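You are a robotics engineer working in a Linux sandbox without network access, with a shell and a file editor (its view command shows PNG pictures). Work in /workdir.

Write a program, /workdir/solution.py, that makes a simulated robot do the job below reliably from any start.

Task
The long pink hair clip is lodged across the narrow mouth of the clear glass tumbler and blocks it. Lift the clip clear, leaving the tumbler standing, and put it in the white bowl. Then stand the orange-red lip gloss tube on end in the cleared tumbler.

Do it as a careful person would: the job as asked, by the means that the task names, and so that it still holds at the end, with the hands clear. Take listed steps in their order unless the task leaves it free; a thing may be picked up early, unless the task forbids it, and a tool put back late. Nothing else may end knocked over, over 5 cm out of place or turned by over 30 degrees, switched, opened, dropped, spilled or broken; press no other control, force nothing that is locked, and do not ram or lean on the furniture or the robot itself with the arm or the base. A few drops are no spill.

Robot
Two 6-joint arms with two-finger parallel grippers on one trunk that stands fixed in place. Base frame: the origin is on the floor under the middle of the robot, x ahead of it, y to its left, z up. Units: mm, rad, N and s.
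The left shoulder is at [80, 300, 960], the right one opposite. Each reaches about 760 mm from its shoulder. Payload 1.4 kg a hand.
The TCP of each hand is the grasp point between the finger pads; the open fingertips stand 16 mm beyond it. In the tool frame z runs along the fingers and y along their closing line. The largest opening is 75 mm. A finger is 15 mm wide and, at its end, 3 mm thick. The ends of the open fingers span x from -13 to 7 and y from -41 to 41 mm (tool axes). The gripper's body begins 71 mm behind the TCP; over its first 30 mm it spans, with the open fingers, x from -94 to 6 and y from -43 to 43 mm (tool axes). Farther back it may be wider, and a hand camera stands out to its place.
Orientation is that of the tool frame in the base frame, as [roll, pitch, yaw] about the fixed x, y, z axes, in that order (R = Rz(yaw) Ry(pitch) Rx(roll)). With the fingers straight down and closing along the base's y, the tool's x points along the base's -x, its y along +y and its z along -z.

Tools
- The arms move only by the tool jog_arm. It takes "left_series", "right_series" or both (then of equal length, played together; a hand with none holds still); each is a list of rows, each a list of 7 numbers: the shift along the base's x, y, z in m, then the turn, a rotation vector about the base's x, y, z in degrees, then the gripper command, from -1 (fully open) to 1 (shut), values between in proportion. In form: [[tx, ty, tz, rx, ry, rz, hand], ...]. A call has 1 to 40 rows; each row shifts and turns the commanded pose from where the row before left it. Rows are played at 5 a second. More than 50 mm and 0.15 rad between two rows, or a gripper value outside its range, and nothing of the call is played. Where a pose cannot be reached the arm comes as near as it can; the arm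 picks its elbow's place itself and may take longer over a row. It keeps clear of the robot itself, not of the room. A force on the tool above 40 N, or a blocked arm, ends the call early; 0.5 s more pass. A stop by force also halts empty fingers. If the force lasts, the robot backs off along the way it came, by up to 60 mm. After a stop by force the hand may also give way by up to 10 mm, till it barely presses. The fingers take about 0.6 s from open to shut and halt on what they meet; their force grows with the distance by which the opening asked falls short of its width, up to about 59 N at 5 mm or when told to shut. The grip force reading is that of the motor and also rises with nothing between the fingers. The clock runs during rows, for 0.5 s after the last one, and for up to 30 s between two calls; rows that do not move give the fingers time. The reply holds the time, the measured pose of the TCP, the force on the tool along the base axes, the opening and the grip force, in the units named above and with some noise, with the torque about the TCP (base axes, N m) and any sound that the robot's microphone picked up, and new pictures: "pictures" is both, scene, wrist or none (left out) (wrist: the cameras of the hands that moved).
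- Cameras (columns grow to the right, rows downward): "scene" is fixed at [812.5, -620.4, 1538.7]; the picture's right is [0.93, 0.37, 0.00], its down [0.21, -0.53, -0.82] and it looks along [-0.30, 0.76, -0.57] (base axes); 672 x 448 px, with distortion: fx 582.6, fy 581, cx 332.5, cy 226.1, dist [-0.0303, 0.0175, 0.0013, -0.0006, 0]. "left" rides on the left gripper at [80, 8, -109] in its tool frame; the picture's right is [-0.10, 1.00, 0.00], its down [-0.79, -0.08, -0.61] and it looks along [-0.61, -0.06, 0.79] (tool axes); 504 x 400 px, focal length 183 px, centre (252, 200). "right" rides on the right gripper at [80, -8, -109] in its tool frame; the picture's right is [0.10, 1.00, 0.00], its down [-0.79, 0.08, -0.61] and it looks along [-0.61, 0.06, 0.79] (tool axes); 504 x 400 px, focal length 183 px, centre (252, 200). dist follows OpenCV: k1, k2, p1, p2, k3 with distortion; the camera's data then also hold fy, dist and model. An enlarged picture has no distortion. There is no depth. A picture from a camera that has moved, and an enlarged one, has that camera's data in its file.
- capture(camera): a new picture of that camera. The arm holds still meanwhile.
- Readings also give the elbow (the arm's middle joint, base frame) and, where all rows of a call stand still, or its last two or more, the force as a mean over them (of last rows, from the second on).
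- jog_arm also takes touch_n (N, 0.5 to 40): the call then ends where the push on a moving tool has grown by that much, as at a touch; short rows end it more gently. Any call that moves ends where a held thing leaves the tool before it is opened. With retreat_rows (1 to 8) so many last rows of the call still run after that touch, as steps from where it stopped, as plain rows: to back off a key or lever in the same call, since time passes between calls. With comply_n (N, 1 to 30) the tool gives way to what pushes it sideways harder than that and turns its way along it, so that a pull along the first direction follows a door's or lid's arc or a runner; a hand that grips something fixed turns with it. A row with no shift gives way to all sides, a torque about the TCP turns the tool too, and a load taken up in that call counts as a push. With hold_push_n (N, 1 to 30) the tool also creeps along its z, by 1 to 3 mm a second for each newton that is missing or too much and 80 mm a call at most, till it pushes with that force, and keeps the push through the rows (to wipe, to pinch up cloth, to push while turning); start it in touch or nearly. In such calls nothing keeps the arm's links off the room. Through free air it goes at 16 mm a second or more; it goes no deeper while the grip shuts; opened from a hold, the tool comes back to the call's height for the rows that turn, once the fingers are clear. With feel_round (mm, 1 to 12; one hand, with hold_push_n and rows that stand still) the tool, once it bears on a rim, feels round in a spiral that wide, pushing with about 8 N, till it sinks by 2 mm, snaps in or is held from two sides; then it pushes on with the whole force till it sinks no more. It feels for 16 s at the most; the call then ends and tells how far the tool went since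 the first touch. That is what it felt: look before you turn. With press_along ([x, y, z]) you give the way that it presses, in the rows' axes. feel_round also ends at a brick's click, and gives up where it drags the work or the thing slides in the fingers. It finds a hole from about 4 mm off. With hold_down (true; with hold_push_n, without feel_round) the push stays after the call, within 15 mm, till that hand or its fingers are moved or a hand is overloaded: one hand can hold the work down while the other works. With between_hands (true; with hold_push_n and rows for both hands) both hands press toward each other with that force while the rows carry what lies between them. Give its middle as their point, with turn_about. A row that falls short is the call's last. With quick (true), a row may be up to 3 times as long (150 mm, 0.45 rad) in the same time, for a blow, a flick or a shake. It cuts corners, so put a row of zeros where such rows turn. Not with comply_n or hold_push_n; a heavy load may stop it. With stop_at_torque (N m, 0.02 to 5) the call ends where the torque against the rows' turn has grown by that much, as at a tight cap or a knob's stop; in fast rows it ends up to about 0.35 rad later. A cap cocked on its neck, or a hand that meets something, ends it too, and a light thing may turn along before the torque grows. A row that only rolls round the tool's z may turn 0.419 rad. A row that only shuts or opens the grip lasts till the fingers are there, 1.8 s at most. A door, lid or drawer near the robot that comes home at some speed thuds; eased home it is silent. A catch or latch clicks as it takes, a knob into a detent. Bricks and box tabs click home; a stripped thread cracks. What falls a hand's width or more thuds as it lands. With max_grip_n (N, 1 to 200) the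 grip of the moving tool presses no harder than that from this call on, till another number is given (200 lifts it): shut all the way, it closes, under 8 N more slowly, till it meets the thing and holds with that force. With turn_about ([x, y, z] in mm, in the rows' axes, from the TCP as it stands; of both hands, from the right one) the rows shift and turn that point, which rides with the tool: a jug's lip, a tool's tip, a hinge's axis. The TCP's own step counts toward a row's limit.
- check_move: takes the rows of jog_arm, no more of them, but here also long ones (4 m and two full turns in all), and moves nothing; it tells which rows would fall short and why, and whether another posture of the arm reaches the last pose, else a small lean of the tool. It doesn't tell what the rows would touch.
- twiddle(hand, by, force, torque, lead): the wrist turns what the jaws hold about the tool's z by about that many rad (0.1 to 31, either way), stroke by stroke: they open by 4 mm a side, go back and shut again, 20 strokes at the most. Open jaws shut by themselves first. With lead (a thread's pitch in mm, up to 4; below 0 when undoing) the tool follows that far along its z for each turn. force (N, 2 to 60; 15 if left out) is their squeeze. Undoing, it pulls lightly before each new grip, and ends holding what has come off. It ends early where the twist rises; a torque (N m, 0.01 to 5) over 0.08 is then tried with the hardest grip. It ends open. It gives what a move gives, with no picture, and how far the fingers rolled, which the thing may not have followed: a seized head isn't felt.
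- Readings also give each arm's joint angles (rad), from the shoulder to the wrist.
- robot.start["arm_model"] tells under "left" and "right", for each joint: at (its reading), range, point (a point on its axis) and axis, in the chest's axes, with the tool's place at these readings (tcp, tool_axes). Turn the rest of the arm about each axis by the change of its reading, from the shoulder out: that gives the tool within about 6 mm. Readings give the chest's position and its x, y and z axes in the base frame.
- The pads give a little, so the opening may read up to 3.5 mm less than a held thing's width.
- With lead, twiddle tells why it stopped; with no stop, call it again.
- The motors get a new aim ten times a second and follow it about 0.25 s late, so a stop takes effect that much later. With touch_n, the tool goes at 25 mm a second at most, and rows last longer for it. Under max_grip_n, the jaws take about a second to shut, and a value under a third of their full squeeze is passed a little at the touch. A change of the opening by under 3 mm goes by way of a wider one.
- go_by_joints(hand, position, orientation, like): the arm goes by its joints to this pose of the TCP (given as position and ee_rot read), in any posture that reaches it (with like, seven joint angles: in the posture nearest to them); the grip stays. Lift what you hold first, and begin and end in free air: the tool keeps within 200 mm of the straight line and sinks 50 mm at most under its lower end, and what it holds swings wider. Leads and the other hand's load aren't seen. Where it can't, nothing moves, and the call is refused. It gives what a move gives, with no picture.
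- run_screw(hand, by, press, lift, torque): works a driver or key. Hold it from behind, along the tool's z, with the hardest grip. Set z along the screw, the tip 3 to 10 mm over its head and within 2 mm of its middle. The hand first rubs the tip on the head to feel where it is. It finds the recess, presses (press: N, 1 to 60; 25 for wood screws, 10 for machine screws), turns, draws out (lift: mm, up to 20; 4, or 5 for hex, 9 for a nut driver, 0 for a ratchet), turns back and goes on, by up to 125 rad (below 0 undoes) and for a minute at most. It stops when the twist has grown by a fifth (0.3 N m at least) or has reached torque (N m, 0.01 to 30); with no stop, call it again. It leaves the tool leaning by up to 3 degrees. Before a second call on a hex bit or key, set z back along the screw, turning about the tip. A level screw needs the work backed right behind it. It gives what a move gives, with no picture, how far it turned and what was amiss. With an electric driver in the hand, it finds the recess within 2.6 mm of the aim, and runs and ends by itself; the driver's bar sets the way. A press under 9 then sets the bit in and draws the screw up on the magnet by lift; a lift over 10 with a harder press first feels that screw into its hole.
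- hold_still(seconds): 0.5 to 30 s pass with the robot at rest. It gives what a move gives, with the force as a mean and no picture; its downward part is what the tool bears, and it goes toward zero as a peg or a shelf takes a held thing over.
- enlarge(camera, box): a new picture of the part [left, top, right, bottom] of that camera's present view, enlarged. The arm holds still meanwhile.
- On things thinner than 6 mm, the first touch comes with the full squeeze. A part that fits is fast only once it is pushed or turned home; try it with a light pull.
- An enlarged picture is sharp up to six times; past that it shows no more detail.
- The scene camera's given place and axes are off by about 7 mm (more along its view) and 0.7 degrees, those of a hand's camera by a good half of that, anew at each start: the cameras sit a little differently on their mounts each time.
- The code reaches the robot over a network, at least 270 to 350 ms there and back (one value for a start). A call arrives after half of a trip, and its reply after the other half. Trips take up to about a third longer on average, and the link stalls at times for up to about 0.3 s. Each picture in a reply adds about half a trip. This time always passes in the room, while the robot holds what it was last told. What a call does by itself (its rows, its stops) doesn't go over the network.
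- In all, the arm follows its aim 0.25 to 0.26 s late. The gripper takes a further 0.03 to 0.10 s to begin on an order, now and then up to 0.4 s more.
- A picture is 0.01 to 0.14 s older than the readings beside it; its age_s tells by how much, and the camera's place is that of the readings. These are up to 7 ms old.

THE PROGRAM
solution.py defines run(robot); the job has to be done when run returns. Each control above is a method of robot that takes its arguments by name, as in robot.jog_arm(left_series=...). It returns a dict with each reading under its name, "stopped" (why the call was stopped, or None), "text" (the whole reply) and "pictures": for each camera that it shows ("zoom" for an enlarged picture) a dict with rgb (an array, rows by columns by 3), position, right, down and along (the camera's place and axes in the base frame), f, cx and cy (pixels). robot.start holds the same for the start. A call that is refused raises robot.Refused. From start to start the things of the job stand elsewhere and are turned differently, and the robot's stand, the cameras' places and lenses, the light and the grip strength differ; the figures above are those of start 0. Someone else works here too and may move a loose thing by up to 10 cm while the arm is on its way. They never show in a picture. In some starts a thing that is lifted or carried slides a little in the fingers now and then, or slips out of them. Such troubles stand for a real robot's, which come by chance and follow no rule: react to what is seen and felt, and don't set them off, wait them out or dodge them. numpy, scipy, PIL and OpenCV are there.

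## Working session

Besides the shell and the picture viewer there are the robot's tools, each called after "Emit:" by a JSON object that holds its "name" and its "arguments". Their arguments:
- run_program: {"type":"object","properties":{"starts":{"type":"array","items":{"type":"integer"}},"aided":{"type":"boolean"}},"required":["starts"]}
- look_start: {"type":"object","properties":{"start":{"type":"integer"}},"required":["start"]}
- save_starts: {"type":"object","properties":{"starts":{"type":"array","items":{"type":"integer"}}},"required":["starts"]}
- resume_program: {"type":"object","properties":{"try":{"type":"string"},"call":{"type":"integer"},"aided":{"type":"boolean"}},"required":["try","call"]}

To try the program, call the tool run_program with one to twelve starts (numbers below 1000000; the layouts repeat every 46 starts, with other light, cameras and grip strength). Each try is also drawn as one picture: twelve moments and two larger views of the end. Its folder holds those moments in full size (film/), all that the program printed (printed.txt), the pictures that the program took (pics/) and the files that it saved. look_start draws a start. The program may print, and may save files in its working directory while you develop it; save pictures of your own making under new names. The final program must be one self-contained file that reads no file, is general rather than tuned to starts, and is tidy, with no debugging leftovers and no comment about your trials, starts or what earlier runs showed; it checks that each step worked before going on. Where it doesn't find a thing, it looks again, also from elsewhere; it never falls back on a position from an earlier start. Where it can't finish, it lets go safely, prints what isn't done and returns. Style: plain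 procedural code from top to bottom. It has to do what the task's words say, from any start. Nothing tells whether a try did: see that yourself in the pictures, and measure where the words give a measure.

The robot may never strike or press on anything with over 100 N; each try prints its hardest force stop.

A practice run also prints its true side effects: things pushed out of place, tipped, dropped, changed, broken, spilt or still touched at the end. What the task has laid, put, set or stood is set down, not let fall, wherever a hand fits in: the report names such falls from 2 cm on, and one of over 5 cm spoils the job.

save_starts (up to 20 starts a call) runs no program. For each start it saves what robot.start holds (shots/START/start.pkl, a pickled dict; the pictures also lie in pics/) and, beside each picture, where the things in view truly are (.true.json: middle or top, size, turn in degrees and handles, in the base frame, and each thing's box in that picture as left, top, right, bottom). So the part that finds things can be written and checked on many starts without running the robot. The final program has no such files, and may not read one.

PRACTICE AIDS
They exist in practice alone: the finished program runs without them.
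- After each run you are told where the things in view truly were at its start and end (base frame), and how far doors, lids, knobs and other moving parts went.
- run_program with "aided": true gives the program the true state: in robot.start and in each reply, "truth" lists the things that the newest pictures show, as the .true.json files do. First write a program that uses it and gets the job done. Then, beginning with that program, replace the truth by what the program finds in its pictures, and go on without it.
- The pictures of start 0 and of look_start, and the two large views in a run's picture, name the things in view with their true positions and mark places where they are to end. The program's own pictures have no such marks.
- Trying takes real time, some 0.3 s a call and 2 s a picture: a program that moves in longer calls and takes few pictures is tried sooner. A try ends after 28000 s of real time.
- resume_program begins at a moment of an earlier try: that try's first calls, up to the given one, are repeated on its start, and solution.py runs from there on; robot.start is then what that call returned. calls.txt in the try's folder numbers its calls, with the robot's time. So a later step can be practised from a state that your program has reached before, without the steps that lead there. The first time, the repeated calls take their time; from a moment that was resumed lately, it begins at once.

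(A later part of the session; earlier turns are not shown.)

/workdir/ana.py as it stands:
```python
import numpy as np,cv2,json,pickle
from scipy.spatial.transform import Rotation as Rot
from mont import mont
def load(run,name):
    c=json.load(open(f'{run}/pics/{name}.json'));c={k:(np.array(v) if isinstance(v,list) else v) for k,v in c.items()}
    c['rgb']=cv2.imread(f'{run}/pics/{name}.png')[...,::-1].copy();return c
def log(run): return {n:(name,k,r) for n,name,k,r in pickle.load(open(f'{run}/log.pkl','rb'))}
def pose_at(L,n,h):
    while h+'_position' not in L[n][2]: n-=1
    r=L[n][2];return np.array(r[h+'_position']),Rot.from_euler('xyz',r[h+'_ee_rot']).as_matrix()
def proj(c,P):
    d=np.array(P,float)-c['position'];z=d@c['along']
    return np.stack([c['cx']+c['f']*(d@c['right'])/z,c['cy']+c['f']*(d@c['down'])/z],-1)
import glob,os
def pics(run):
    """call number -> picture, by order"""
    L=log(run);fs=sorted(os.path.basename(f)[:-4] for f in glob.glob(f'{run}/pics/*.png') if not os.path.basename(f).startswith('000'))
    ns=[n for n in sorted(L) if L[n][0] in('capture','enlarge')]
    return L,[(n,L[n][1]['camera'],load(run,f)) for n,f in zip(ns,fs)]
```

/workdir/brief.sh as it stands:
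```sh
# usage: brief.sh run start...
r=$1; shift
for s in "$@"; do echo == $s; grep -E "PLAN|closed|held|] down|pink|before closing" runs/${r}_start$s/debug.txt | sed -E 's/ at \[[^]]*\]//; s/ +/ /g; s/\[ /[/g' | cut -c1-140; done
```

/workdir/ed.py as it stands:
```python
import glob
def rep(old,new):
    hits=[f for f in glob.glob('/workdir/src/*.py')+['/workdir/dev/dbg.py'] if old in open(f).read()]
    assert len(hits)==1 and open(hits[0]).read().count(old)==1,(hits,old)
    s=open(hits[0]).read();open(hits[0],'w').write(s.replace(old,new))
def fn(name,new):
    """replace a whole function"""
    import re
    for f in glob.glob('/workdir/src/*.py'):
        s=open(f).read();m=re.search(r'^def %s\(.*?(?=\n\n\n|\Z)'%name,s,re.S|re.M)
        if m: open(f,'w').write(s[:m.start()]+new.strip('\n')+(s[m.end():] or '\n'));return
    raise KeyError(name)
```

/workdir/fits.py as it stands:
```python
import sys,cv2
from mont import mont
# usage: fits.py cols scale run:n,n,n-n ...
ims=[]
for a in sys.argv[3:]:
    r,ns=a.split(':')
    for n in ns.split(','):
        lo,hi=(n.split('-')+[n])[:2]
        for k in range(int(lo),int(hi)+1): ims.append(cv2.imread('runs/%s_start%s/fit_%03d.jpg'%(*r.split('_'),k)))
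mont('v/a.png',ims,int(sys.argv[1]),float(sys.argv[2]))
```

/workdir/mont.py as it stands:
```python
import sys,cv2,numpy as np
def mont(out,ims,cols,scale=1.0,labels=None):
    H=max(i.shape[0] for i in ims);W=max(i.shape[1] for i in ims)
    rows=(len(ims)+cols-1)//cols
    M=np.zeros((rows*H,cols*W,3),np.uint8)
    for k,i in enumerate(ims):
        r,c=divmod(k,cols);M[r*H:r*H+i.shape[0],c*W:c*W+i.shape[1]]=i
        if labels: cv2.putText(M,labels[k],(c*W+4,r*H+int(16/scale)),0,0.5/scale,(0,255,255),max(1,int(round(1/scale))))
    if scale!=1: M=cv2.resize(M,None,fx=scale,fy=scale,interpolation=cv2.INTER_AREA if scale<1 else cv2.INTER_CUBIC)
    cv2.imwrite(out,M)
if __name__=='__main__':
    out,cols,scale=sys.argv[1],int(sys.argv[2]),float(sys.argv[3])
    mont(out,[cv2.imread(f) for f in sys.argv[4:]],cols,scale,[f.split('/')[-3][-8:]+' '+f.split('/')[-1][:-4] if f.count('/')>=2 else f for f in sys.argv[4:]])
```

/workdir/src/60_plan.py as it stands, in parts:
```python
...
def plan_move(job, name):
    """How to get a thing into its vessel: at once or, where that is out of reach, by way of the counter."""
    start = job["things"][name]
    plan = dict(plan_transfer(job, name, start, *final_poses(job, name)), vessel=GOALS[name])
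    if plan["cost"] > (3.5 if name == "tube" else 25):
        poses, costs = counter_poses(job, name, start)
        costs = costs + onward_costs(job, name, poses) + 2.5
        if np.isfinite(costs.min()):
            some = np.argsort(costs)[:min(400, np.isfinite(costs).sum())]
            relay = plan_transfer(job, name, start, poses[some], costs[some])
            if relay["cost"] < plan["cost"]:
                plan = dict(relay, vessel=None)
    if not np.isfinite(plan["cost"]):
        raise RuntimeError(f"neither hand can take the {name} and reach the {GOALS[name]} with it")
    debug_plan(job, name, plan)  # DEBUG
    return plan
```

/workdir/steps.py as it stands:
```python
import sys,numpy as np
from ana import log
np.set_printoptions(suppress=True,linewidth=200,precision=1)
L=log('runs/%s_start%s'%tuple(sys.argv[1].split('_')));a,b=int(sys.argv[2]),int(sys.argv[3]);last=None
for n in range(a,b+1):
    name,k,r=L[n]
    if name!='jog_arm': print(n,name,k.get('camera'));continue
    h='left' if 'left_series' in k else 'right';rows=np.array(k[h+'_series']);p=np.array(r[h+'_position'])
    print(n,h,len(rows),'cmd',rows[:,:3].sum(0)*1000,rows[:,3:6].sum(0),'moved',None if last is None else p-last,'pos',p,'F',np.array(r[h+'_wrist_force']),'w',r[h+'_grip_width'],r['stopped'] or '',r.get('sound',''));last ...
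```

Emit:
{"name": "run_program", "arguments": {"starts": [10,13,15,24,27,32,38], "aided": true}}

```text
start 10: the program crashed; ended at 103 s after 68 calls; force stops 0; side effects: lip gloss/cap is still touched; picture: runs/010_start10/film.png
truly, at the start (base frame, mm): banana hair clip middle [698.0, 105.0, 922.0], turned 23.0 degrees; mixing dish middle [558.0, -100.0, 843.0], turned 63.0 degrees; lip gloss tube middle [690.0, -170.0, 850.0], turned -180.0 degrees; tumbler middle [700.0, 100.0, 866.0], turned 23.0 degrees; lip gloss tube cap middle [690.0, -170.0, 890.0], turned -180.0 degrees; end vanity drawer middle [653.0, 242.0, 687.0], slid to 0.0 (shut 0.0, open 330.0); shallow vanity drawer middle [654.0, -394.0, 687.0], slid to 0.0 (shut 0.0, open 330.0); dark hair ribbon middle [237.0, 555.0, 1053.0], its own corners [[216.0, 539.0, 927.0], [251.0, 541.0, 925.0], [254.0, 582.0, 938.0], [221.0, 568.0, 935.0]], 12% lying open; watch cord middle [741.0, -384.0, 877.0]; banana hair clip clasp middle [703.0, 104.0, 932.0], turned to -0.0 degrees (shut 0.0, open 100.0); blush case middle [776.0, -385.0, 853.0], turned -80.0 degrees; balm tin lid middle [778.0, -384.0, 838.0], turned -120.0 degrees; balm tin middle [778.0, -384.0, 830.0], turned -120.0 degrees; tiger hair ribbon middle [168.0, 545.0, 1094.0], its own corners [[131.0, 546.0, 1012.0], [193.0, 536.0, 1006.0], [196.0, 537.0, 1022.0], [140.0, 576.0, 1020.0]], 13% lying open; cat figurine middle [372.0, 598.0, 1152.0], turned 0.0 degrees; sheep figurine middle [515.0, 599.0, 1137.0], turned 0.0 degrees
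truly, at the end (base frame, mm): banana hair clip middle [551.0, -95.0, 856.0], turned 49.0 degrees; mixing dish middle [559.0, -102.0, 843.0], turned 62.0 degrees; lip gloss tube middle [691.0, -171.0, 887.0], turned -180.0 degrees; tumbler middle [700.0, 100.0, 866.0], turned 23.0 degrees; lip gloss tube cap middle [691.0, -171.0, 927.0], turned -180.0 degrees; banana hair clip clasp middle [559.0, -96.0, 863.0], turned to -0.0 degrees (shut 0.0, open 100.0); watch cord middle [741.0, -384.0, 877.0]; bath salts flask cap middle [932.0, -203.0, 966.0], turned -116.0 degrees; blush case lid middle [776.0, -385.0, 868.0], turned to -0.0 degrees (shut 0.0, open 110.0); bath salts flask middle [932.0, -203.0, 893.0], turned -116.0 degrees; blush case middle [776.0, -385.0, 853.0], turned -80.0 degrees; balm tin lid middle [778.0, -384.0, 838.0], turned -120.0 degrees; heat spray bottle cap middle [950.0, -128.0, 980.0], turned -110.0 degrees; balm tin middle [778.0, -384.0, 830.0], turned -120.0 degrees; heat spray bottle middle [950.0, -128.0, 899.0], turned -110.0 degrees; dry shampoo can cap middle [926.0, -312.0, 995.0], turned -110.0 degrees
truly, parts that move: end vanity drawer slides from 0 (shut) to 330 (open) mm: 0 at the start, 0 to 0 on the way, 0 at the end; shallow vanity drawer slides from 0 (shut) to 330 (open) mm: 0 at the start, 0 to 0 on the way, 0 at the end; banana hair clip clasp turns from 0 (shut) to 100 (open) degrees: -0 at the start, -0 to -0 on the way, -0 at the end; blush case lid turns from 0 (shut) to 110 (open) degrees: -0 at the start, -0 to -0 on the way, -0 at the end
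Traceback (most recent call last):
  File "solution.py", line 1494, in run
    bring(job, name)
    ~~~~~^^^^^^^^^^^
  File "solution.py", line 1463, in bring
    if carry(job, plan):
       ~~~~~^^^^^^^^^^^
  File "solution.py", line 1396, in carry
    goal, hoist = release_pose(job, plan)
                  ~~~~~~~~~~~~^^^^^^^^^^^
  File "solution.py", line 1358, in release_pose
    targets, costs = final_poses(job, name) if plan["vessel"] else plan["places"]
                                                                   ~~~~^^^^^^^^^^
KeyError: 'places'

start 13: the program crashed; ended at 96 s after 58 calls; force stops 0; side effects: lip gloss/cap is still touched; hair clip was dropped, not set down; banana hair clip was let fall 6 cm into its place; picture: runs/010_start13/film.png
truly, at the start (base frame, mm): banana hair clip middle [711.0, 210.0, 922.0], turned -11.0 degrees; mixing dish middle [732.0, 76.0, 843.0], turned 30.0 degrees; lip gloss tube middle [740.0, -120.0, 850.0], turned -180.0 degrees; tumbler middle [710.0, 205.0, 866.0], turned -11.0 degrees; fitness watch middle [705.0, -275.0, 829.0], turned -120.0 degrees; charging puck middle [703.0, -278.0, 823.0], turned 180.0 degrees; banana hair clip clasp middle [715.0, 206.0, 932.0], turned to -0.0 degrees (shut 0.0, open 100.0); end vanity drawer middle [703.0, 292.0, 687.0], slid to 0.0 (shut 0.0, open 330.0); shallow vanity drawer middle [704.0, -344.0, 687.0], slid to 0.0 (shut 0.0, open 330.0); lip gloss tube cap middle [740.0, -120.0, 890.0], turned -180.0 degrees; watch cord middle [791.0, -334.0, 877.0]; blush case lid middle [826.0, -335.0, 868.0], turned to -0.0 degrees (shut 0.0, open 110.0); blush case middle [826.0, -335.0, 853.0], turned -80.0 degrees; balm tin lid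 middle [828.0, -334.0, 838.0], turned -120.0 degrees; balm tin middle [828.0, -334.0, 830.0], turned -120.0 degrees; soap bar middle [795.0, -476.0, 834.0], turned -72.0 degrees
truly, at the end (base frame, mm): banana hair clip middle [734.0, 58.0, 859.0], turned -75.0 degrees; mixing dish middle [732.0, 76.0, 843.0], turned 30.0 degrees; lip gloss tube middle [740.0, -120.0, 880.0], turned 180.0 degrees; tumbler middle [710.0, 205.0, 866.0], turned -11.0 degrees; lip gloss tube cap middle [740.0, -120.0, 921.0], turned 180.0 degrees; banana hair clip clasp middle [725.0, 56.0, 853.0], turned to -0.0 degrees (shut 0.0, open 100.0); fitness watch middle [705.0, -275.0, 829.0], turned -120.0 degrees; charging puck middle [703.0, -278.0, 823.0], turned 180.0 degrees; watch cord middle [791.0, -334.0, 877.0]; bath salts flask cap middle [982.0, -153.0, 966.0], turned -116.0 degrees; blush case lid middle [826.0, -335.0, 868.0], turned to -0.0 degrees (shut 0.0, open 110.0); bath salts flask middle [982.0, -153.0, 893.0], turned -116.0 degrees; blush case middle [826.0, -335.0, 853.0], turned -80.0 degrees; balm tin lid middle [828.0, -334.0, 838.0], turned -120.0 degrees; balm tin middle [828.0, -334.0, 830.0], turned -120.0 degrees; heat spray bottle cap middle [1000.0, -78.0, 980.0], turned -110.0 degrees
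truly, parts that move: banana hair clip clasp turns from 0 (shut) to 100 (open) degrees: -0 at the start, -0 to -0 on the way, -0 at the end; end vanity drawer slides from 0 (shut) to 330 (open) mm: 0 at the start, 0 to 0 on the way, 0 at the end; shallow vanity drawer slides from 0 (shut) to 330 (open) mm: 0 at the start, 0 to 0 on the way, 0 at the end; blush case lid turns from 0 (shut) to 110 (open) degrees: -0 at the start, -0 to -0 on the way, -0 at the end
The left arm was stopped: stopped in row 3 (left hand): the held thing left the tool; the commanded pose is now the measured one
The clip has slipped out of the fingers.
Traceback (most recent call last):
  File "solution.py", line 1494, in run
    bring(job, name)
    ~~~~~^^^^^^^^^^^
  File "solution.py", line 1463, in bring
    if carry(job, plan):
       ~~~~~^^^^^^^^^^^
  File "solution.py", line 1396, in carry
    goal, hoist = release_pose(job, plan)
                  ~~~~~~~~~~~~^^^^^^^^^^^
  File "solution.py", line 1358, in release_pose
    targets, costs = final_poses(job, name) if plan["vessel"] else plan["places"]
                                                                   ~~~~^^^^^^^^^^
KeyError: 'places'

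start 15: the program ran to its end; ended at 145 s after 95 calls; force stops 0; side effects: none; picture: runs/010_start15/film.png
truly, at the start (base frame, mm): banana hair clip middle [600.0, 301.0, 922.0], turned 152.0 degrees; mixing dish middle [783.0, 192.0, 843.0], turned 24.0 degrees; lip gloss tube middle [740.0, -20.0, 850.0], turned -180.0 degrees; tumbler middle [602.0, 305.0, 866.0], turned 152.0 degrees; banana hair clip clasp middle [597.0, 305.0, 932.0], turned to -0.0 degrees (shut 0.0, open 100.0); fitness watch middle [705.0, -175.0, 829.0], turned -120.0 degrees; charging puck middle [703.0, -178.0, 823.0], turned 180.0 degrees; shallow vanity drawer middle [704.0, -244.0, 687.0], slid to 0.0 (shut 0.0, open 330.0); end vanity drawer middle [703.0, 392.0, 687.0], slid to 0.0 (shut 0.0, open 330.0); watch cord middle [791.0, -234.0, 877.0]; soap bar middle [795.0, -376.0, 834.0], turned -72.0 degrees; blush case lid middle [826.0, -235.0, 868.0], turned to -0.0 degrees (shut 0.0, open 110.0); blush case middle [826.0, -235.0, 853.0], turned -80.0 degrees; balm tin lid middle [828.0, -234.0, 838.0], turned -120.0 degrees; balm tin middle [828.0, -234.0, 830.0], turned -120.0 degrees; lip gloss tube cap middle [740.0, -20.0, 890.0], turned -180.0 degrees
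truly, at the end (base frame, mm): banana hair clip middle [772.0, 196.0, 856.0], turned 82.0 degrees; mixing dish middle [783.0, 192.0, 843.0], turned 23.0 degrees; lip gloss tube middle [602.0, 309.0, 862.0], turned 175.0 degrees; tumbler middle [602.0, 305.0, 866.0], turned 152.0 degrees; lip gloss tube cap middle [602.0, 309.0, 902.0], turned 175.0 degrees; dark hair ribbon middle [287.0, 705.0, 1053.0], its own corners [[266.0, 689.0, 927.0], [301.0, 691.0, 925.0], [304.0, 732.0, 938.0], [271.0, 718.0, 935.0]], 12% lying open; fitness watch middle [705.0, -175.0, 829.0], turned -120.0 degrees; washcloth middle [142.0, -592.0, 825.0], its own corners [[290.0, -535.0, 823.0], [10.0, -510.0, 823.0], [8.0, -516.0, 829.0], [287.0, -540.0, 829.0]], 53% lying open; charging puck middle [703.0, -178.0, 823.0], turned 180.0 degrees; tiger hair ribbon middle [218.0, 695.0, 1094.0], its own corners [[181.0, 696.0, 1012.0], [243.0, 686.0, 1006.0], [246.0, 687.0, 1022.0], [190.0, 726.0, 1020.0]], 13% lying open; black hair ribbon middle [303.0, 589.0, 1326.0], its own corners [[267.0, 593.0, 1215.0], [310.0, 587.0, 1208.0], [333.0, 595.0, 1233.0], [285.0, 587.0, 1226.0]], 7% lying open; floral hair ribbon middle [231.0, 587.0, 1316.0], its own corners [[189.0, 593.0, 1187.0], [253.0, 574.0, 1179.0], [274.0, 595.0, 1225.0], [203.0, 584.0, 1215.0]], 7% lying open; rose hair ribbon middle [153.0, 590.0, 1301.0], its own corners [[107.0, 595.0, 1154.0], [168.0, 584.0, 1144.0], [200.0, 608.0, 1205.0], [136.0, 587.0, 1188.0]], 7% lying open
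truly, parts that move: banana hair clip clasp turns from 0 (shut) to 100 (open) degrees: -0 at the start, -0 to -0 on the way, -0 at the end; shallow vanity drawer slides from 0 (shut) to 330 (open) mm: 0 at the start, 0 to 0 on the way, 0 at the end; end vanity drawer slides from 0 (shut) to 330 (open) mm: 0 at the start, 0 to 0 on the way, 0 at the end; blush case lid turns from 0 (shut) to 110 (open) degrees: -0 at the start, -0 to -0 on the way, -0 at the end
The hair clip lies in the bowl and the lip gloss tube stands in the tumbler.

start 24: the program crashed; ended at 115 s after 77 calls; force stops 0; side effects: lip gloss/cap is still touched; picture: runs/010_start24/film.png
truly, at the start (base frame, mm): banana hair clip middle [717.0, 229.0, 922.0], turned -162.0 degrees; mixing dish middle [569.0, 26.0, 843.0], turned 158.0 degrees; lip gloss tube middle [690.0, -120.0, 850.0], turned -180.0 degrees; tumbler middle [715.0, 234.0, 866.0], turned -162.0 degrees; fitness watch middle [655.0, -275.0, 829.0], turned -120.0 degrees; end vanity drawer middle [653.0, 292.0, 687.0], slid to 0.0 (shut 0.0, open 330.0); banana hair clip clasp middle [711.0, 230.0, 932.0], turned to -0.0 degrees (shut 0.0, open 100.0); shallow vanity drawer middle [654.0, -344.0, 687.0], slid to 0.0 (shut 0.0, open 330.0); watch cord middle [741.0, -334.0, 877.0]; lip gloss tube cap middle [690.0, -120.0, 890.0], turned -180.0 degrees; blush case lid middle [776.0, -335.0, 868.0], turned to -0.0 degrees (shut 0.0, open 110.0); blush case middle [776.0, -335.0, 853.0], turned -80.0 degrees; balm tin lid middle [778.0, -334.0, 838.0], turned -120.0 degrees; balm tin middle [778.0, -334.0, 830.0], turned -120.0 degrees; soap bar middle [745.0, -476.0, 834.0], turned -72.0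 degrees
truly, at the end (base frame, mm): banana hair clip middle [580.0, 28.0, 856.0], turned -88.0 degrees; mixing dish middle [569.0, 28.0, 843.0], turned 152.0 degrees; lip gloss tube middle [689.0, -120.0, 883.0], turned -180.0 degrees; tumbler middle [715.0, 234.0, 866.0], turned -162.0 degrees; lip gloss tube cap middle [690.0, -120.0, 923.0], turned -180.0 degrees; fitness watch middle [655.0, -275.0, 829.0], turned -120.0 degrees; charging puck middle [653.0, -278.0, 823.0], turned 180.0 degrees; banana hair clip clasp middle [573.0, 23.0, 863.0], turned to -0.0 degrees (shut 0.0, open 100.0); watch cord middle [741.0, -334.0, 877.0]; bath salts flask cap middle [932.0, -153.0, 966.0], turned -116.0 degrees; blush case lid middle [776.0, -335.0, 868.0], turned to -0.0 degrees (shut 0.0, open 110.0); bath salts flask middle [932.0, -153.0, 893.0], turned -116.0 degrees; blush case middle [776.0, -335.0, 853.0], turned -80.0 degrees; balm tin lid middle [778.0, -334.0, 838.0], turned -120.0 degrees; balm tin middle [778.0, -334.0, 830.0], turned -120.0 degrees; heat spray bottle cap middle [950.0, -78.0, 980.0], turned -110.0 degrees
truly, parts that move: end vanity drawer slides from 0 (shut) to 330 (open) mm: 0 at the start, 0 to 0 on the way, 0 at the end; banana hair clip clasp turns from 0 (shut) to 100 (open) degrees: -0 at the start, -0 to -0 on the way, -0 at the end; shallow vanity drawer slides from 0 (shut) to 330 (open) mm: 0 at the start, 0 to 0 on the way, 0 at the end; blush case lid turns from 0 (shut) to 110 (open) degrees: -0 at the start, -0 to -0 on the way, -0 at the end
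Traceback (most recent call last):
  File "solution.py", line 1494, in run
    bring(job, name)
    ~~~~~^^^^^^^^^^^
  File "solution.py", line 1463, in bring
    if carry(job, plan):
       ~~~~~^^^^^^^^^^^
  File "solution.py", line 1396, in carry
    goal, hoist = release_pose(job, plan)
                  ~~~~~~~~~~~~^^^^^^^^^^^
  File "solution.py", line 1358, in release_pose
    targets, costs = final_poses(job, name) if plan["vessel"] else plan["places"]
                                                                   ~~~~^^^^^^^^^^
KeyError: 'places'

start 27: the program ran to its end; ended at 174 s after 118 calls; force stops 0; side effects: hair clip on the floor; picture: runs/010_start27/film.png
truly, at the start (base frame, mm): banana hair clip middle [771.0, 269.0, 922.0], turned 128.0 degrees; mixing dish middle [592.0, -7.0, 843.0], turned 42.0 degrees; lip gloss tube middle [740.0, -70.0, 850.0], turned -180.0 degrees; tumbler middle [775.0, 272.0, 866.0], turned 128.0 degrees; fitness watch middle [705.0, -225.0, 829.0], turned -120.0 degrees; charging puck middle [703.0, -228.0, 823.0], turned 180.0 degrees; shallow vanity drawer middle [704.0, -294.0, 687.0], slid to 0.0 (shut 0.0, open 330.0); end vanity drawer middle [703.0, 342.0, 687.0], slid to 0.0 (shut 0.0, open 330.0); banana hair clip clasp middle [770.0, 274.0, 932.0], turned to -0.0 degrees (shut 0.0, open 100.0); watch cord middle [791.0, -284.0, 877.0]; lip gloss tube cap middle [740.0, -70.0, 890.0], turned -180.0 degrees; soap bar middle [795.0, -426.0, 834.0], turned -72.0 degrees; blush case lid middle [826.0, -285.0, 868.0], turned to -0.0 degrees (shut 0.0, open 110.0); blush case middle [826.0, -285.0, 853.0], turned -80.0 degrees; balm tin lid middle [828.0, -284.0, 838.0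], turned -120.0 degrees; balm tin middle [828.0, -284.0, 830.0], turned -120.0 degrees
truly, at the end (base frame, mm): banana hair clip middle [507.0, 506.0, 10.0], turned 22.0 degrees; mixing dish middle [606.0, -10.0, 843.0], turned 34.0 degrees; lip gloss tube middle [740.0, -70.0, 850.0], turned -180.0 degrees; tumbler middle [775.0, 272.0, 866.0], turned 128.0 degrees; fitness watch middle [705.0, -225.0, 829.0], turned -120.0 degrees; charging puck middle [703.0, -228.0, 823.0], turned 180.0 degrees; watch cord middle [791.0, -284.0, 877.0]; washcloth middle [142.0, -642.0, 825.0], its own corners [[290.0, -585.0, 823.0], [10.0, -560.0, 823.0], [8.0, -566.0, 829.0], [287.0, -590.0, 829.0]], 53% lying open
truly, parts that move: shallow vanity drawer slides from 0 (shut) to 330 (open) mm: 0 at the start, 0 to 0 on the way, 0 at the end; end vanity drawer slides from 0 (shut) to 330 (open) mm: 0 at the start, 0 to 0 on the way, 0 at the end; banana hair clip clasp turns from 0 (shut) to 100 (open) degrees: -0 at the start, -0 to -0 on the way, -0 at the end; blush case lid turns from 0 (shut) to 110 (open) degrees: -0 at the start, -0 to -0 on the way, -0 at the end
Setting the clip down on the counter.
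Stopping: the clip is nowhere to be seen.
Not done: the hair clip is not in the bowl.
Not done: the lip gloss tube does not stand in the tumbler.

start 32: the program crashed; ended at 110 s after 69 calls; force stops 0; side effects: lip gloss/cap is still touched; picture: runs/010_start32/film.png
truly, at the start (base frame, mm): banana hair clip middle [739.0, 134.0, 922.0], turned 147.0 degrees; mixing dish middle [572.0, 80.0, 843.0], turned -100.0 degrees; lip gloss tube middle [740.0, -70.0, 850.0], turned -180.0 degrees; tumbler middle [742.0, 138.0, 866.0], turned 147.0 degrees; fitness watch middle [705.0, -225.0, 829.0], turned -120.0 degrees; charging puck middle [703.0, -228.0, 823.0], turned 180.0 degrees; shallow vanity drawer middle [704.0, -294.0, 687.0], slid to 0.0 (shut 0.0, open 330.0); end vanity drawer middle [703.0, 342.0, 687.0], slid to 0.0 (shut 0.0, open 330.0); banana hair clip clasp middle [737.0, 139.0, 932.0], turned to -0.0 degrees (shut 0.0, open 100.0); watch cord middle [791.0, -284.0, 877.0]; dark hair ribbon middle [287.0, 655.0, 1053.0], its own corners [[266.0, 639.0, 927.0], [301.0, 641.0, 925.0], [304.0, 682.0, 938.0], [271.0, 668.0, 935.0]], 12% lying open; lip gloss tube cap middle [740.0, -70.0, 890.0], turned -180.0 degrees; soap bar middle [795.0, -426.0, 834.0], turned -72.0 degrees; blush case lid middle [826.0, -285.0, 868.0], turned to -0.0 degrees (shut 0.0, open 110.0); blush case middle [826.0, -285.0, 853.0], turned -80.0 degrees; balm tin lid middle [828.0, -284.0, 838.0], turned -120.0 degrees
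truly, at the end (base frame, mm): banana hair clip middle [568.0, 90.0, 856.0], turned 27.0 degrees; mixing dish middle [572.0, 80.0, 843.0], turned -100.0 degrees; lip gloss tube middle [742.0, -71.0, 887.0], turned 179.0 degrees; tumbler middle [742.0, 138.0, 866.0], turned 147.0 degrees; lip gloss tube cap middle [742.0, -71.0, 927.0], turned 179.0 degrees; fitness watch middle [705.0, -225.0, 829.0], turned -120.0 degrees; charging puck middle [703.0, -228.0, 823.0], turned 180.0 degrees; watch cord middle [791.0, -284.0, 877.0]; bath salts flask cap middle [982.0, -103.0, 966.0], turned -116.0 degrees; blush case lid middle [826.0, -285.0, 868.0], turned to -0.0 degrees (shut 0.0, open 110.0); bath salts flask middle [982.0, -103.0, 893.0], turned -116.0 degrees; banana hair clip clasp middle [575.0, 85.0, 863.0], turned to -0.0 degrees (shut 0.0, open 100.0); blush case middle [826.0, -285.0, 853.0], turned -80.0 degrees; balm tin lid middle [828.0, -284.0, 838.0], turned -120.0 degrees; heat spray bottle cap middle [1000.0, -28.0, 980.0], turned -110.0 degrees; balm tin middle [828.0, -284.0, 830.0], turned -120.0 degrees
truly, parts that move: shallow vanity drawer slides from 0 (shut) to 330 (open) mm: 0 at the start, 0 to 0 on the way, 0 at the end; end vanity drawer slides from 0 (shut) to 330 (open) mm: 0 at the start, 0 to 0 on the way, 0 at the end; banana hair clip clasp turns from 0 (shut) to 100 (open) degrees: -0 at the start, -0 to -0 on the way, -0 at the end; blush case lid turns from 0 (shut) to 110 (open) degrees: -0 at the start, -0 to -0 on the way, -0 at the end
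Traceback (most recent call last):
  File "solution.py", line 1494, in run
    bring(job, name)
    ~~~~~^^^^^^^^^^^
  File "solution.py", line 1463, in bring
    if carry(job, plan):
       ~~~~~^^^^^^^^^^^
  File "solution.py", line 1396, in carry
    goal, hoist = release_pose(job, plan)
                  ~~~~~~~~~~~~^^^^^^^^^^^
  File "solution.py", line 1358, in release_pose
    targets, costs = final_poses(job, name) if plan["vessel"] else plan["places"]
                                                                   ~~~~^^^^^^^^^^
KeyError: 'places'

start 38: the program ran to its end; ended at 154 s after 90 calls; force stops 0; side effects: none; picture: runs/010_start38/film.png
truly, at the start (base frame, mm): banana hair clip middle [529.0, 259.0, 922.0], turned 167.0 degrees; mixing dish middle [738.0, 90.0, 843.0], turned 2.0 degrees; lip gloss tube middle [690.0, -70.0, 850.0], turned -180.0 degrees; tumbler middle [530.0, 264.0, 866.0], turned 167.0 degrees; banana hair clip clasp middle [525.0, 263.0, 932.0], turned to -0.0 degrees (shut 0.0, open 100.0); fitness watch middle [655.0, -225.0, 829.0], turned -120.0 degrees; charging puck middle [653.0, -228.0, 823.0], turned 180.0 degrees; shallow vanity drawer middle [654.0, -294.0, 687.0], slid to 0.0 (shut 0.0, open 330.0); end vanity drawer middle [653.0, 342.0, 687.0], slid to 0.0 (shut 0.0, open 330.0); watch cord middle [741.0, -284.0, 877.0]; lip gloss tube cap middle [690.0, -70.0, 890.0], turned -180.0 degrees; blush case lid middle [776.0, -285.0, 868.0], turned to -0.0 degrees (shut 0.0, open 110.0); blush case middle [776.0, -285.0, 853.0], turned -80.0 degrees; balm tin lid middle [778.0, -284.0, 838.0], turned -120.0 degrees; balm tin middle [778.0, -284.0, 830.0], turned -120.0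 degrees; dark hair ribbon middle [237.0, 655.0, 1053.0], its own corners [[216.0, 639.0, 927.0], [251.0, 641.0, 925.0], [254.0, 682.0, 938.0], [221.0, 668.0, 935.0]], 12% lying open
truly, at the end (base frame, mm): banana hair clip middle [718.0, 81.0, 858.0], turned -172.0 degrees; mixing dish middle [732.0, 84.0, 843.0], turned -11.0 degrees; lip gloss tube middle [545.0, 290.0, 862.0], turned 171.0 degrees; tumbler middle [545.0, 287.0, 866.0], turned 159.0 degrees; lip gloss tube cap middle [545.0, 290.0, 902.0], turned 171.0 degrees; fitness watch middle [655.0, -225.0, 829.0], turned -120.0 degrees; charging puck middle [653.0, -228.0, 823.0], turned 180.0 degrees; dark hair ribbon middle [237.0, 655.0, 1053.0], its own corners [[216.0, 639.0, 927.0], [251.0, 641.0, 925.0], [254.0, 682.0, 938.0], [221.0, 668.0, 935.0]], 12% lying open; tiger hair ribbon middle [168.0, 645.0, 1094.0], its own corners [[131.0, 646.0, 1012.0], [193.0, 636.0, 1006.0], [196.0, 637.0, 1022.0], [140.0, 676.0, 1020.0]], 13% lying open; watch cord middle [741.0, -284.0, 877.0]; cat figurine middle [372.0, 698.0, 1152.0], turned 0.0 degrees; pillar candle middle [322.0, 706.0, 1171.0], turned -180.0 degrees; sheep figurine middle [515.0, 699.0, 1137.0], turned 0.0 degrees; soap bar middle [745.0, -426.0, 834.0], turned -72.0 degrees; blush case lid middle [776.0, -285.0, 868.0], turned to -0.0 degrees (shut 0.0, open 110.0); end vanity drawer middle [653.0, 342.0, 687.0], slid to 0.0 (shut 0.0, open 330.0)
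truly, parts that move: banana hair clip clasp turns from 0 (shut) to 100 (open) degrees: -0 at the start, -0 to -0 on the way, -0 at the end; shallow vanity drawer slides from 0 (shut) to 330 (open) mm: 0 at the start, 0 to 0 on the way, 0 at the end; end vanity drawer slides from 0 (shut) to 330 (open) mm: 0 at the start, 0 to 0 on the way, 0 at the end; blush case lid turns from 0 (shut) to 110 (open) degrees: -0 at the start, -0 to -0 on the way, -0 at the end
The hair clip lies in the bowl and the lip gloss tube stands in the tumbler.
```

```bash
cd /workdir && cat > /tmp/e.py <<'EOF'
from ed import *
rep('plan = dict(relay, vessel=None)','plan = dict(relay, vessel=None, places=(poses[some], costs[some]))')
EOF
PYTHONPATH=/workdir python3 /tmp/e.py; for s in 10 13 15 24 32 38; do bash brief.sh 010 $s | head -9; done; echo; grep -v "poor\|  down" runs/010_start27/debug.txt | sed -E 's/ +/ /g; s/\[ /[/g' | cut -c1-150 | head -34
```

```text
== 10
[9 6s] PLAN clip left bowl 10.66 open 51 [-0. -0. 14.] tilt 55 side 30 bend 30 | tilt 57 side 0 bend 41 [574. -125. 858.] [0. -12.]
[16 22s] PLAN clip left bowl 6.84 open 44 [-0. 11. 12.] tilt 75 side 0 bend 35 | tilt 44 side 0 bend 44 [548. -91. 850.] [0. 31.]
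[23 35s] before closing 11 lean 0.0 err [3.3 0.8 -0.6] true tilt 0 foot 912.0 dyaw 0 off goal [0.9 -0.5 -0.8] [-0. -0.4 -0.3]
[24 38s] closed 20.70 21.70
[27 42s] held 14 0.57 w 20.70 moved [-1.4 0.2 0.3] [0.5 -0.4 -0.8] lean 0.8 err [1.3 -1.8 -0.7] true tilt 1 foot 947.0 dyaw -1
[31 49s] held 18 0.25 w 20.70 moved [0. 0. 0.] [0. 0. 0.] lean 32.5 err [1.1 -0.6 0.1] true tilt 33 foot 881.0 dyaw 1
[41 61s] down 19 lean 30.4 err [2.2 -0.7 -0.7] true tilt 31 foot 824.0 dyaw 1 off goal [1.9 -0.8 -3. ] [-0.4 -0.4 0.1]
[48 69s] pink share 0.29 lean 30.4 err [0.9 -0.4 -0.7] true tilt 30 foot 824.0 dyaw 1
== 13
[9 5s] PLAN clip left bowl 20.97 open 50 [-3. -11. 20.] tilt 50 side 45 bend 30 | tilt 71 side 23 bend 29 [747. 48. 873.] [23. -40.]
[16 21s] PLAN clip left bowl 14.54 open 50 [-2. -0. 19.] tilt 55 side -45 bend 39 | tilt 64 side 28 bend 23 [751. 71. 863.] [-28. 22.]
[23 36s] before closing 14 lean 0.0 err [0.1 -0.5 0.8] true tilt 0 foot 912.0 dyaw -1 off goal [-0.1 -0.5 0.3] [-0.1 0.1 -0.2]
[24 38s] closed 38.70 22.60
[27 42s] held 17 0.73 w 38.70 moved [0.8 -0.2 1.9] [-0.5 2.4 -0.4] lean 2.2 err [0.7 0.6 -0.7] true tilt 1 foot 944.0 dyaw 0
[31 52s] held 21 0.76 w 39.00 moved [0.2 -0.1 0.4] [0.2 0.1 0.5] lean 64.8 err [-4.8 -0.6 0.3] true tilt 63 foot 903.0 dyaw 2
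[40 65s] pink share 0.47 lean 65.1 err [7.1 11.3 68.1] true tilt 93 foot 823.0 dyaw -23
[41 65s] PLAN tube right None 3.52 open 52 [1. 0. 98.] tilt 70 side 0 bend 40 | tilt 70 side 0 bend 50 [656. -40. 820.] [0. 0.]
== 15
[9 6s] PLAN clip left bowl 11.19 open 44 [-0. 11. 12.] tilt 75 side 0 bend 64 | tilt 63 side 0 bend 29 [767. 186. 858.] [0. 12.]
[16 22s] PLAN clip left bowl 13.31 open 44 [-0. 22. 12.] tilt 75 side 0 bend 66 | tilt 63 side 0 bend 25 [783. 190. 857.] [0. 12.]
[26 40s] before closing 14 lean 0.0 err [8. 1.4 -1. ] true tilt 0 foot 912.0 dyaw 2 off goal [1. 0.7 -0.4] [0.1 0.2 0.1]
[27 43s] closed 21.00 20.90
[31 48s] held 17 0.41 w 21.00 moved [-1.3 -0.1 -0.6] [2.1 -0.9 0.1] lean 0.8 err [9.5 0.4 -1.7] true tilt 1 foot 950.0 dyaw -1
[35 56s] held 21 0.52 w 20.50 moved [-1. -0.3 1. ] [-1. 0.9 -0.2] lean 12.5 err [16.6 -1.1 -0.1] true tilt 12 foot 910.0 dyaw 0
[43 65s] down 22 lean 12.4 err [14.6 -0.2 -1. ] true tilt 12 foot 852.0 dyaw 1 off goal [-0. 0.2 -3.9] [-0.1 0.4 0.1]
[50 73s] pink share 0.29 lean 12.4 err [19.2 -5.2 14. ] true tilt 30 foot 824.0 dyaw -2
== 24
[14 10s] PLAN clip left bowl 7.83 open 43 [2. -0. 14.] tilt 50 side 45 bend 35 | tilt 47 side 0 bend 54 [578. 28. 850.] [0. 22.]
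[21 28s] PLAN clip left bowl 5.90 open 42 [1. -0. 12.] tilt 44 side 38 bend 33 | tilt 47 side 0 bend 56 [568. 22. 852.] [0. 22.]
[30 43s] before closing 14 lean 0.0 err [-13.1 -2.8 -2.1] true tilt 0 foot 912.0 dyaw 1 off goal [0.5 0.9 0.1] [-0. 0.1 -0. ]
[31 46s] closed 22.10 21.30
[35 51s] held 17 0.46 w 22.10 moved [1.6 1.1 1.1] [1.1 -4.2 -1.4] lean 36.1 err [-10.1 -2.9 4.8] true tilt 15 foot 947.0 dyaw 3
[39 59s] held 21 0.55 w 22.10 moved [-0.1 1.1 -0.7] [-0.5 -1.7 -1.7] lean 22.8 err [-18.8 -7.4 6.9] true tilt 25 foot 887.0 dyaw 11
[48 70s] down 22 lean 22.3 err [-19.7 -6.5 5.5] true tilt 25 foot 838.0 dyaw 10 off goal [-0.2 1. 8.1] [-0. -0.3 0.2]
[55 78s] pink share 0.56 lean 22.3 err [-17.3 -6.5 12.5] true tilt 30 foot 824.0 dyaw 8
== 32
[9 5s] PLAN clip left bowl 11.17 open 45 [3. -0. 16.] tilt 57 side -52 bend 29 | tilt 47 side 0 bend 70 [590. 69. 851.] [0. -22.]
[16 21s] PLAN clip left bowl 10.67 open 43 [4. -11. 16.] tilt 60 side -45 bend 28 | tilt 26 side 14 bend 41 [575. 93. 853.] [14. 22.]
[23 35s] before closing 11 lean 0.0 err [5.6 1. 0. ] true tilt 0 foot 912.0 dyaw 0 off goal [0.8 0.2 0.9] [0.1 0.1 0. ]
[24 38s] closed 21.10 21.50
[29 44s] held 14 0.42 w 21.10 moved [3.1 -1.2 1.1] [-3. -0. 4.9] lean 38.5 err [0.3 2.6 -1.6] true tilt 22 foot 936.0 dyaw 0
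[33 55s] held 18 0.79 w 20.90 moved [-1.5 -2. 3.4] [-6.4 1.3 5.5] lean 44.3 err [6. -0.8 -3.2] true tilt 45 foot 891.0 dyaw -0
[43 68s] down 19 lean 36.7 err [6.3 0.1 -3.4] true tilt 38 foot 831.0 dyaw -0 off goal [1. 0.4 -1.2] [-0.1 -0.4 -0.1]
[50 77s] pink share 0.63 lean 36.7 err [9.2 -0.7 2.6] true tilt 30 foot 824.0 dyaw -9
== 38
[9 6s] PLAN clip left bowl 16.71 open 41 [2. -11. 11.] tilt 29 side -15 bend 63 | tilt 71 side 23 bend 24 [761. 75. 873.] [23. -40.]
[16 23s] PLAN clip left bowl 10.82 open 49 [-0. 22. 4.] tilt 45 side -0 bend 59 | tilt 63 side 50 bend 44 [740. 72. 877.] [-50. 40.]
[26 46s] before closing 11 lean 0.0 err [-5.1 -10.1 -0.3] true tilt 0 foot 912.0 dyaw 8 off goal [0.3 0.7 6.8] [0.8 -0.6 -0.3]
[27 49s] closed 21.20 20.60
[32 56s] held 14 0.94 w 21.20 moved [12.6 -0. 21. ] [1. -3. 1.5] lean 3.0 err [3. 3. 1.7] true tilt 1 foot 940.0 dyaw -0
[36 65s] held 18 0.82 w 21.20 moved [-0.2 0.2 0.4] [0.1 -0.5 0.5] lean 90.6 err [6.7 2.3 3.2] true tilt 88 foot 921.0 dyaw -0
[43 74s] down 19 lean 89.8 err [6.6 1.7 3. ] true tilt 87 foot 826.0 dyaw -0 off goal [-0.7 0.4 -5. ] [0.2 0.3 -0.2]
[50 86s] pink share 0.19 lean 89.8 err [19.6 6. 10. ] true tilt 94 foot 824.0 dyaw 2

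[4 5s] fit 1 scene bowl 0.91 at [597. -5. 843.] lean 0.0 err [4.9 1.9 0.1] true tilt 0 foot 820.0
[6 5s] fit 2 scene tube 0.93 at [743. -67. 850.] lean 0.0 err [2.9 2.8 -0. ] true tilt 0 foot 820.0
[8 5s] fit 3 scene clip 0.93 at [774. 266. 921.] lean 0.0 err [3.4 -2.6 -0.8] true tilt 0 foot 912.0 dyaw 0
[9 5s] fit 4 scene tumbler 0.75 at [777. 270. 866.] lean 0.0 err [1.9 -1.7 0.1] true tilt 0 foot 820.0
[9 5s] PLAN clip left bowl 11.26 open 42 [3. -0. 14.] tilt 63 side -37 bend 26 | tilt 43 side 0 bend 45 [588. 2. 857.] [0. 12.]
[11 13s] mount left [80.6 5.6 -106.2] 0.90
[13 17s] fit 6 left bowl 0.99 at [595. -5. 843.] lean 0.0 err [2.7 2. -0. ] true tilt 0 foot 820.0
[15 22s] fit 7 left clip 0.87 at [767. 269. 922.] lean 0.0 err [-4. 0.5 0.3] true tilt 0 foot 912.0 dyaw 2
[16 22s] fit 8 left tumbler 0.51 at [777. 271. 865.] lean 0.0 err [1.6 -0.6 -1. ] true tilt 0 foot 820.0
[16 22s] PLAN clip left bowl 11.70 open 46 [3. -11. 13.] tilt 67 side -37 bend 32 | tilt 43 side 0 bend 44 [585. -1. 857.] [0. 12.]
[18 27s] fit 9 left clip 0.83 at [775. 269. 924.] lean 0.0 err [3.7 0.4 1.6] true tilt 0 foot 912.0 dyaw 3
[20 30s] fit 10 left clip 0.81 at [775. 264. 922.] lean 0.0 err [3.9 -4.7 -0.1] true tilt 0 foot 912.0 dyaw 3
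[25 36s] before closing 11 at [775. 264. 922.] lean 0.0 err [3.9 -4.7 -0.1] true tilt 0 foot 912.0 dyaw 3 off goal [2.5 0.2 2. ] [-0.1 -0.9 0.1]
[26 38s] closed 20.80 22.10
[30 43s] held 14 0.25 w 20.80 moved [0. 0. 0.] [0. 0. 0.] at [770. 268. 955.] lean 37.0 err [5.1 -4.6 -2.3] true tilt 30 foot 942.0 dyaw 1
[30 43s] release cost 2.38
[32 49s] fit 15 left bowl 0.71 at [594. -13. 842.] lean 0.0 err [1.6 -6.4 -1. ] true tilt 0 foot 820.0
[34 51s] held 18 0.44 w 20.80 moved [15.5 -0.6 10.8] [-1.7 34.4 -1.6] at [583. 0. 895.] lean 47.4 err [0.7 -5.7 -0.9] true tilt 30 foot 865.0 dyaw -2
[34 51s] release cost 1.47
[36 55s] fit 19 left bowl 0.77 at [594. -12. 842.] lean 0.0 err [2.2 -5. -0.8] true tilt 0 foot 820.0
[38 56s] held 22 0.67 w 20.80 moved [17.6 -0. 8.1] [1.1 82.6 -0.2] at [579. -6. 918.] lean 114.3 err [-0.8 0.2 -14.1] true tilt 45 foot 892.0 dyaw -7
[38 56s] release cost 10.44
[41 61s] fit 24 scene bowl 0.54 at [595. -5. 843.] lean 0.0 err [3.2 2.2 -0. ] true tilt 0 foot 820.0
[43 64s] held 27 0.48 w 20.80 moved [-15.1 0.9 1.3] [0.5 2.6 -1.7] at [581. -26. 952.] lean 91.7 err [4.7 -7.2 0.8] true tilt 86 foot 914.0 dyaw -18
[43 64s] release cost inf
[46 66s] held 30 0.46 w 20.80 moved [-0.2 -0. -0.4] [-0.1 -1.2 0. ] at [580. -26. 952.] lean 90.9 err [4.4 -6.7 0.9] true tilt 86 foot 914.0 dyaw -18
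[46 66s] release cost inf
[59 82s] released 31 at [581. -27. 870.] lean 90.6 err [13.9 -3.2 5.4] true tilt 92 foot 841.0 dyaw -25
[62 92s] fit 32 left bowl 0.99 at [608. -11. 841.] lean 0.0 err [2.1 -0.7 -2.1] true tilt 0 foot 820.0
[63 92s] pink share 0.00 at [581. -27. 870.] lean 90.6 err [73.7 -533.1 860.4] true tilt 0 foot 0.0 dyaw -3
[77 109s] fit 53 left clip 0.74 at [1051. -23. 822.] lean 106.9
```

```bash
cd /workdir && python3 fits.py 5 0.62 010_27:12,16,18,20,22,25 010_13:15,19 010_24:15,19 010_32:12 010_10:16 010_38:9,10,13; python3 steps.py 010_13 22 36; python3 steps.py 010_38 17 28; sed -n 9,16p runs/010_start38/debug.txt | cut -c1-170
```

```text
22 left 6 cmd [ 16.4   7.2 -25.9] [-0.1  1.3  0.1] moved None pos [710.7 210.2 941.5] F [-12.7   2.6  -1.5] w 50.1  
23 enlarge scene
24 left 1 cmd [0. 0. 0.] [0. 0. 0.] moved [-0.1  0.7  0.1] pos [710.6 210.9 941.6] F [-6.2  1.7  0.2] w 38.7  
25 left 6 cmd [ 0.  0. 35.] [0. 0. 0.] moved [-0.4  0.4 31.8] pos [710.2 211.3 973.4] F [-10.1   2.5  -2.4] w 38.7  
26 left 2 cmd [0. 0. 0.] [0. 0. 0.] moved [ 0.1 -0.1  0. ] pos [710.3 211.2 973.4] F [-8.1  2.5 -2.3] w 38.7  
27 enlarge left
28 left 32 cmd [  23.3 -144.2  -18.5] [  54.7  -24.7 -107.5] moved [  24.1 -140.9  -18.1] pos [734.4  70.3 955.3] F [-15.7   4.7  -1.7] w 39.0  
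29 enlarge left
30 left 2 cmd [0. 0. 0.] [0. 0. 0.] moved [ 0.  -0.3  0.2] pos [734.4  70.  955.5] F [-3.2  0.7  0.1] w 39.0  
31 enlarge left
32 left 3 cmd [ -1.1  -3.5 -14.5] [-0.7 -0.1 -0.4] moved [  0.8  -2.  -10.8] pos [735.2  68.  944.7] F [ 2.8 -1.   0.8] w 21.3 stopped in row 3 (left hand): the held thing left the tool; the commanded pose is now the measured one 
33 left 2 cmd [0. 0. 0.] [0. 0. 0.] moved [-0.4 -1.1 -0.5] pos [734.8  66.9 944.2] F [1.3 0.  0.3] w 0.0  
34 left 1 cmd [0. 0. 0.] [0. 0. 0.] moved [-0.1  0.1 -1. ] pos [734.7  67.  943.2] F [ 5.8 -1.7  1.6] w 20.0  
35 left 2 cmd [0. 0. 0.] [0. 0. 0.] moved [ 0.   0.  -0.1] pos [734.7  67.  943.1] F [ 5.7 -0.7  0.4] w 20.0  
36 enlarge scene
17 left 31 cmd [-23.3 -61.2 -23.7] [ 80.1  44.8 -86.9] moved None pos [502.5 194.1 981.5] F [-3.8  3.1  1. ] w 49.1  
18 enlarge left
19 left 3 cmd [  3.   -5.8 -10.1] [0.8 0.3 3.5] moved [  1.4  -1.7 -11. ] pos [503.9 192.4 970.5] F [-6.7  6.1 -1.5] w 49.1  
20 left 5 cmd [ 16.4  35.7 -41.4] [ 0.  -0.4  1.5] moved [ 16.6  30.9 -44.2] pos [520.5 223.3 926.3] F [ 2.4 -1.7  0.8] w 49.1  
21 enlarge left
22 left 4 cmd [  4.8  18.5 -10.8] [ 0.3 -0.1  0.7] moved [ 5.1 17.8 -1.4] pos [525.6 241.1 924.9] F [ 2.8 -3.3  2.3] w 49.1  
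23 left 2 cmd [-0.2  0.6 -9.5] [-2.3  0.8  0.7] moved [ 0.2  0.4 -0.8] pos [525.8 241.5 924.1] F [-0.7 -3.7  4.8] w 48.9  
24 left 2 cmd [-0.4  0.2 -8.7] [-1.6  0.5  0.4] moved [ 0.1  0.2 -0.4] pos [525.9 241.7 923.7] F [ 5.  -8.3  6.2] w 48.9  
25 left 2 cmd [-0.5 -0.  -8.3] [-0.5  0.4  0.3] moved [-0.2  0.7 -1.5] pos [525.7 242.4 922.2] F [-2.3 -2.6  6.9] w 48.9  
26 enlarge scene
27 left 1 cmd [0. 0. 0.] [0. 0. 0.] moved [ 2.1 -0.2 -2.4] pos [527.8 242.2 919.8] F [-4.5 -0.2  6.6] w 21.2  
28 left 6 cmd [ 0.  0. 35.] [0. 0. 0.] moved [-3.7  2.5  6.6] pos [524.1 244.7 926.4] F [-4.1  0.7 -1.4] w 21.2  
[16 23s] fit 8 left tumbler 0.55 at [540. 266. 854.] lean 0.0 err [ 10.3   1.7 -12.3] true tilt 0 foot 820.0
[16 23s] PLAN clip left bowl 10.82 open 49 [-0. 22.  4.] tilt 45 side -0 bend 59 | tilt 63 side 50 bend 44 [740.  72. 877.] [-50.  40.]
[18 35s] fit 9 left clip 0.96 at [531. 262. 922.] lean 0.0 err [2.2 3.1 0.5] true tilt 0 foot 912.0 dyaw -0
[21 39s] fit 10 left clip 0.92 at [532. 264. 922.] lean 0.0 err [ 2.9  4.9 -0.3] true tilt 0 foot 912.0 dyaw 0
[26 46s] before closing 11 at [532. 264. 922.] lean 0.0 err [ -5.1 -10.1  -0.3] true tilt 0 foot 912.0 dyaw 8 off goal [0.3 0.7 6.8] [ 0.8 -0.6 -0.3]
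[27 49s] closed 21.20 20.60
[32 56s] held 14 0.94 w 21.20 moved [12.6 -0.  21. ] [ 1.  -3.   1.5] at [544. 287. 952.] lean 3.0 err [3.  3.  1.7] true tilt 1 foot 940.0 dyaw -0
[32 56s] release cost 3.87
```

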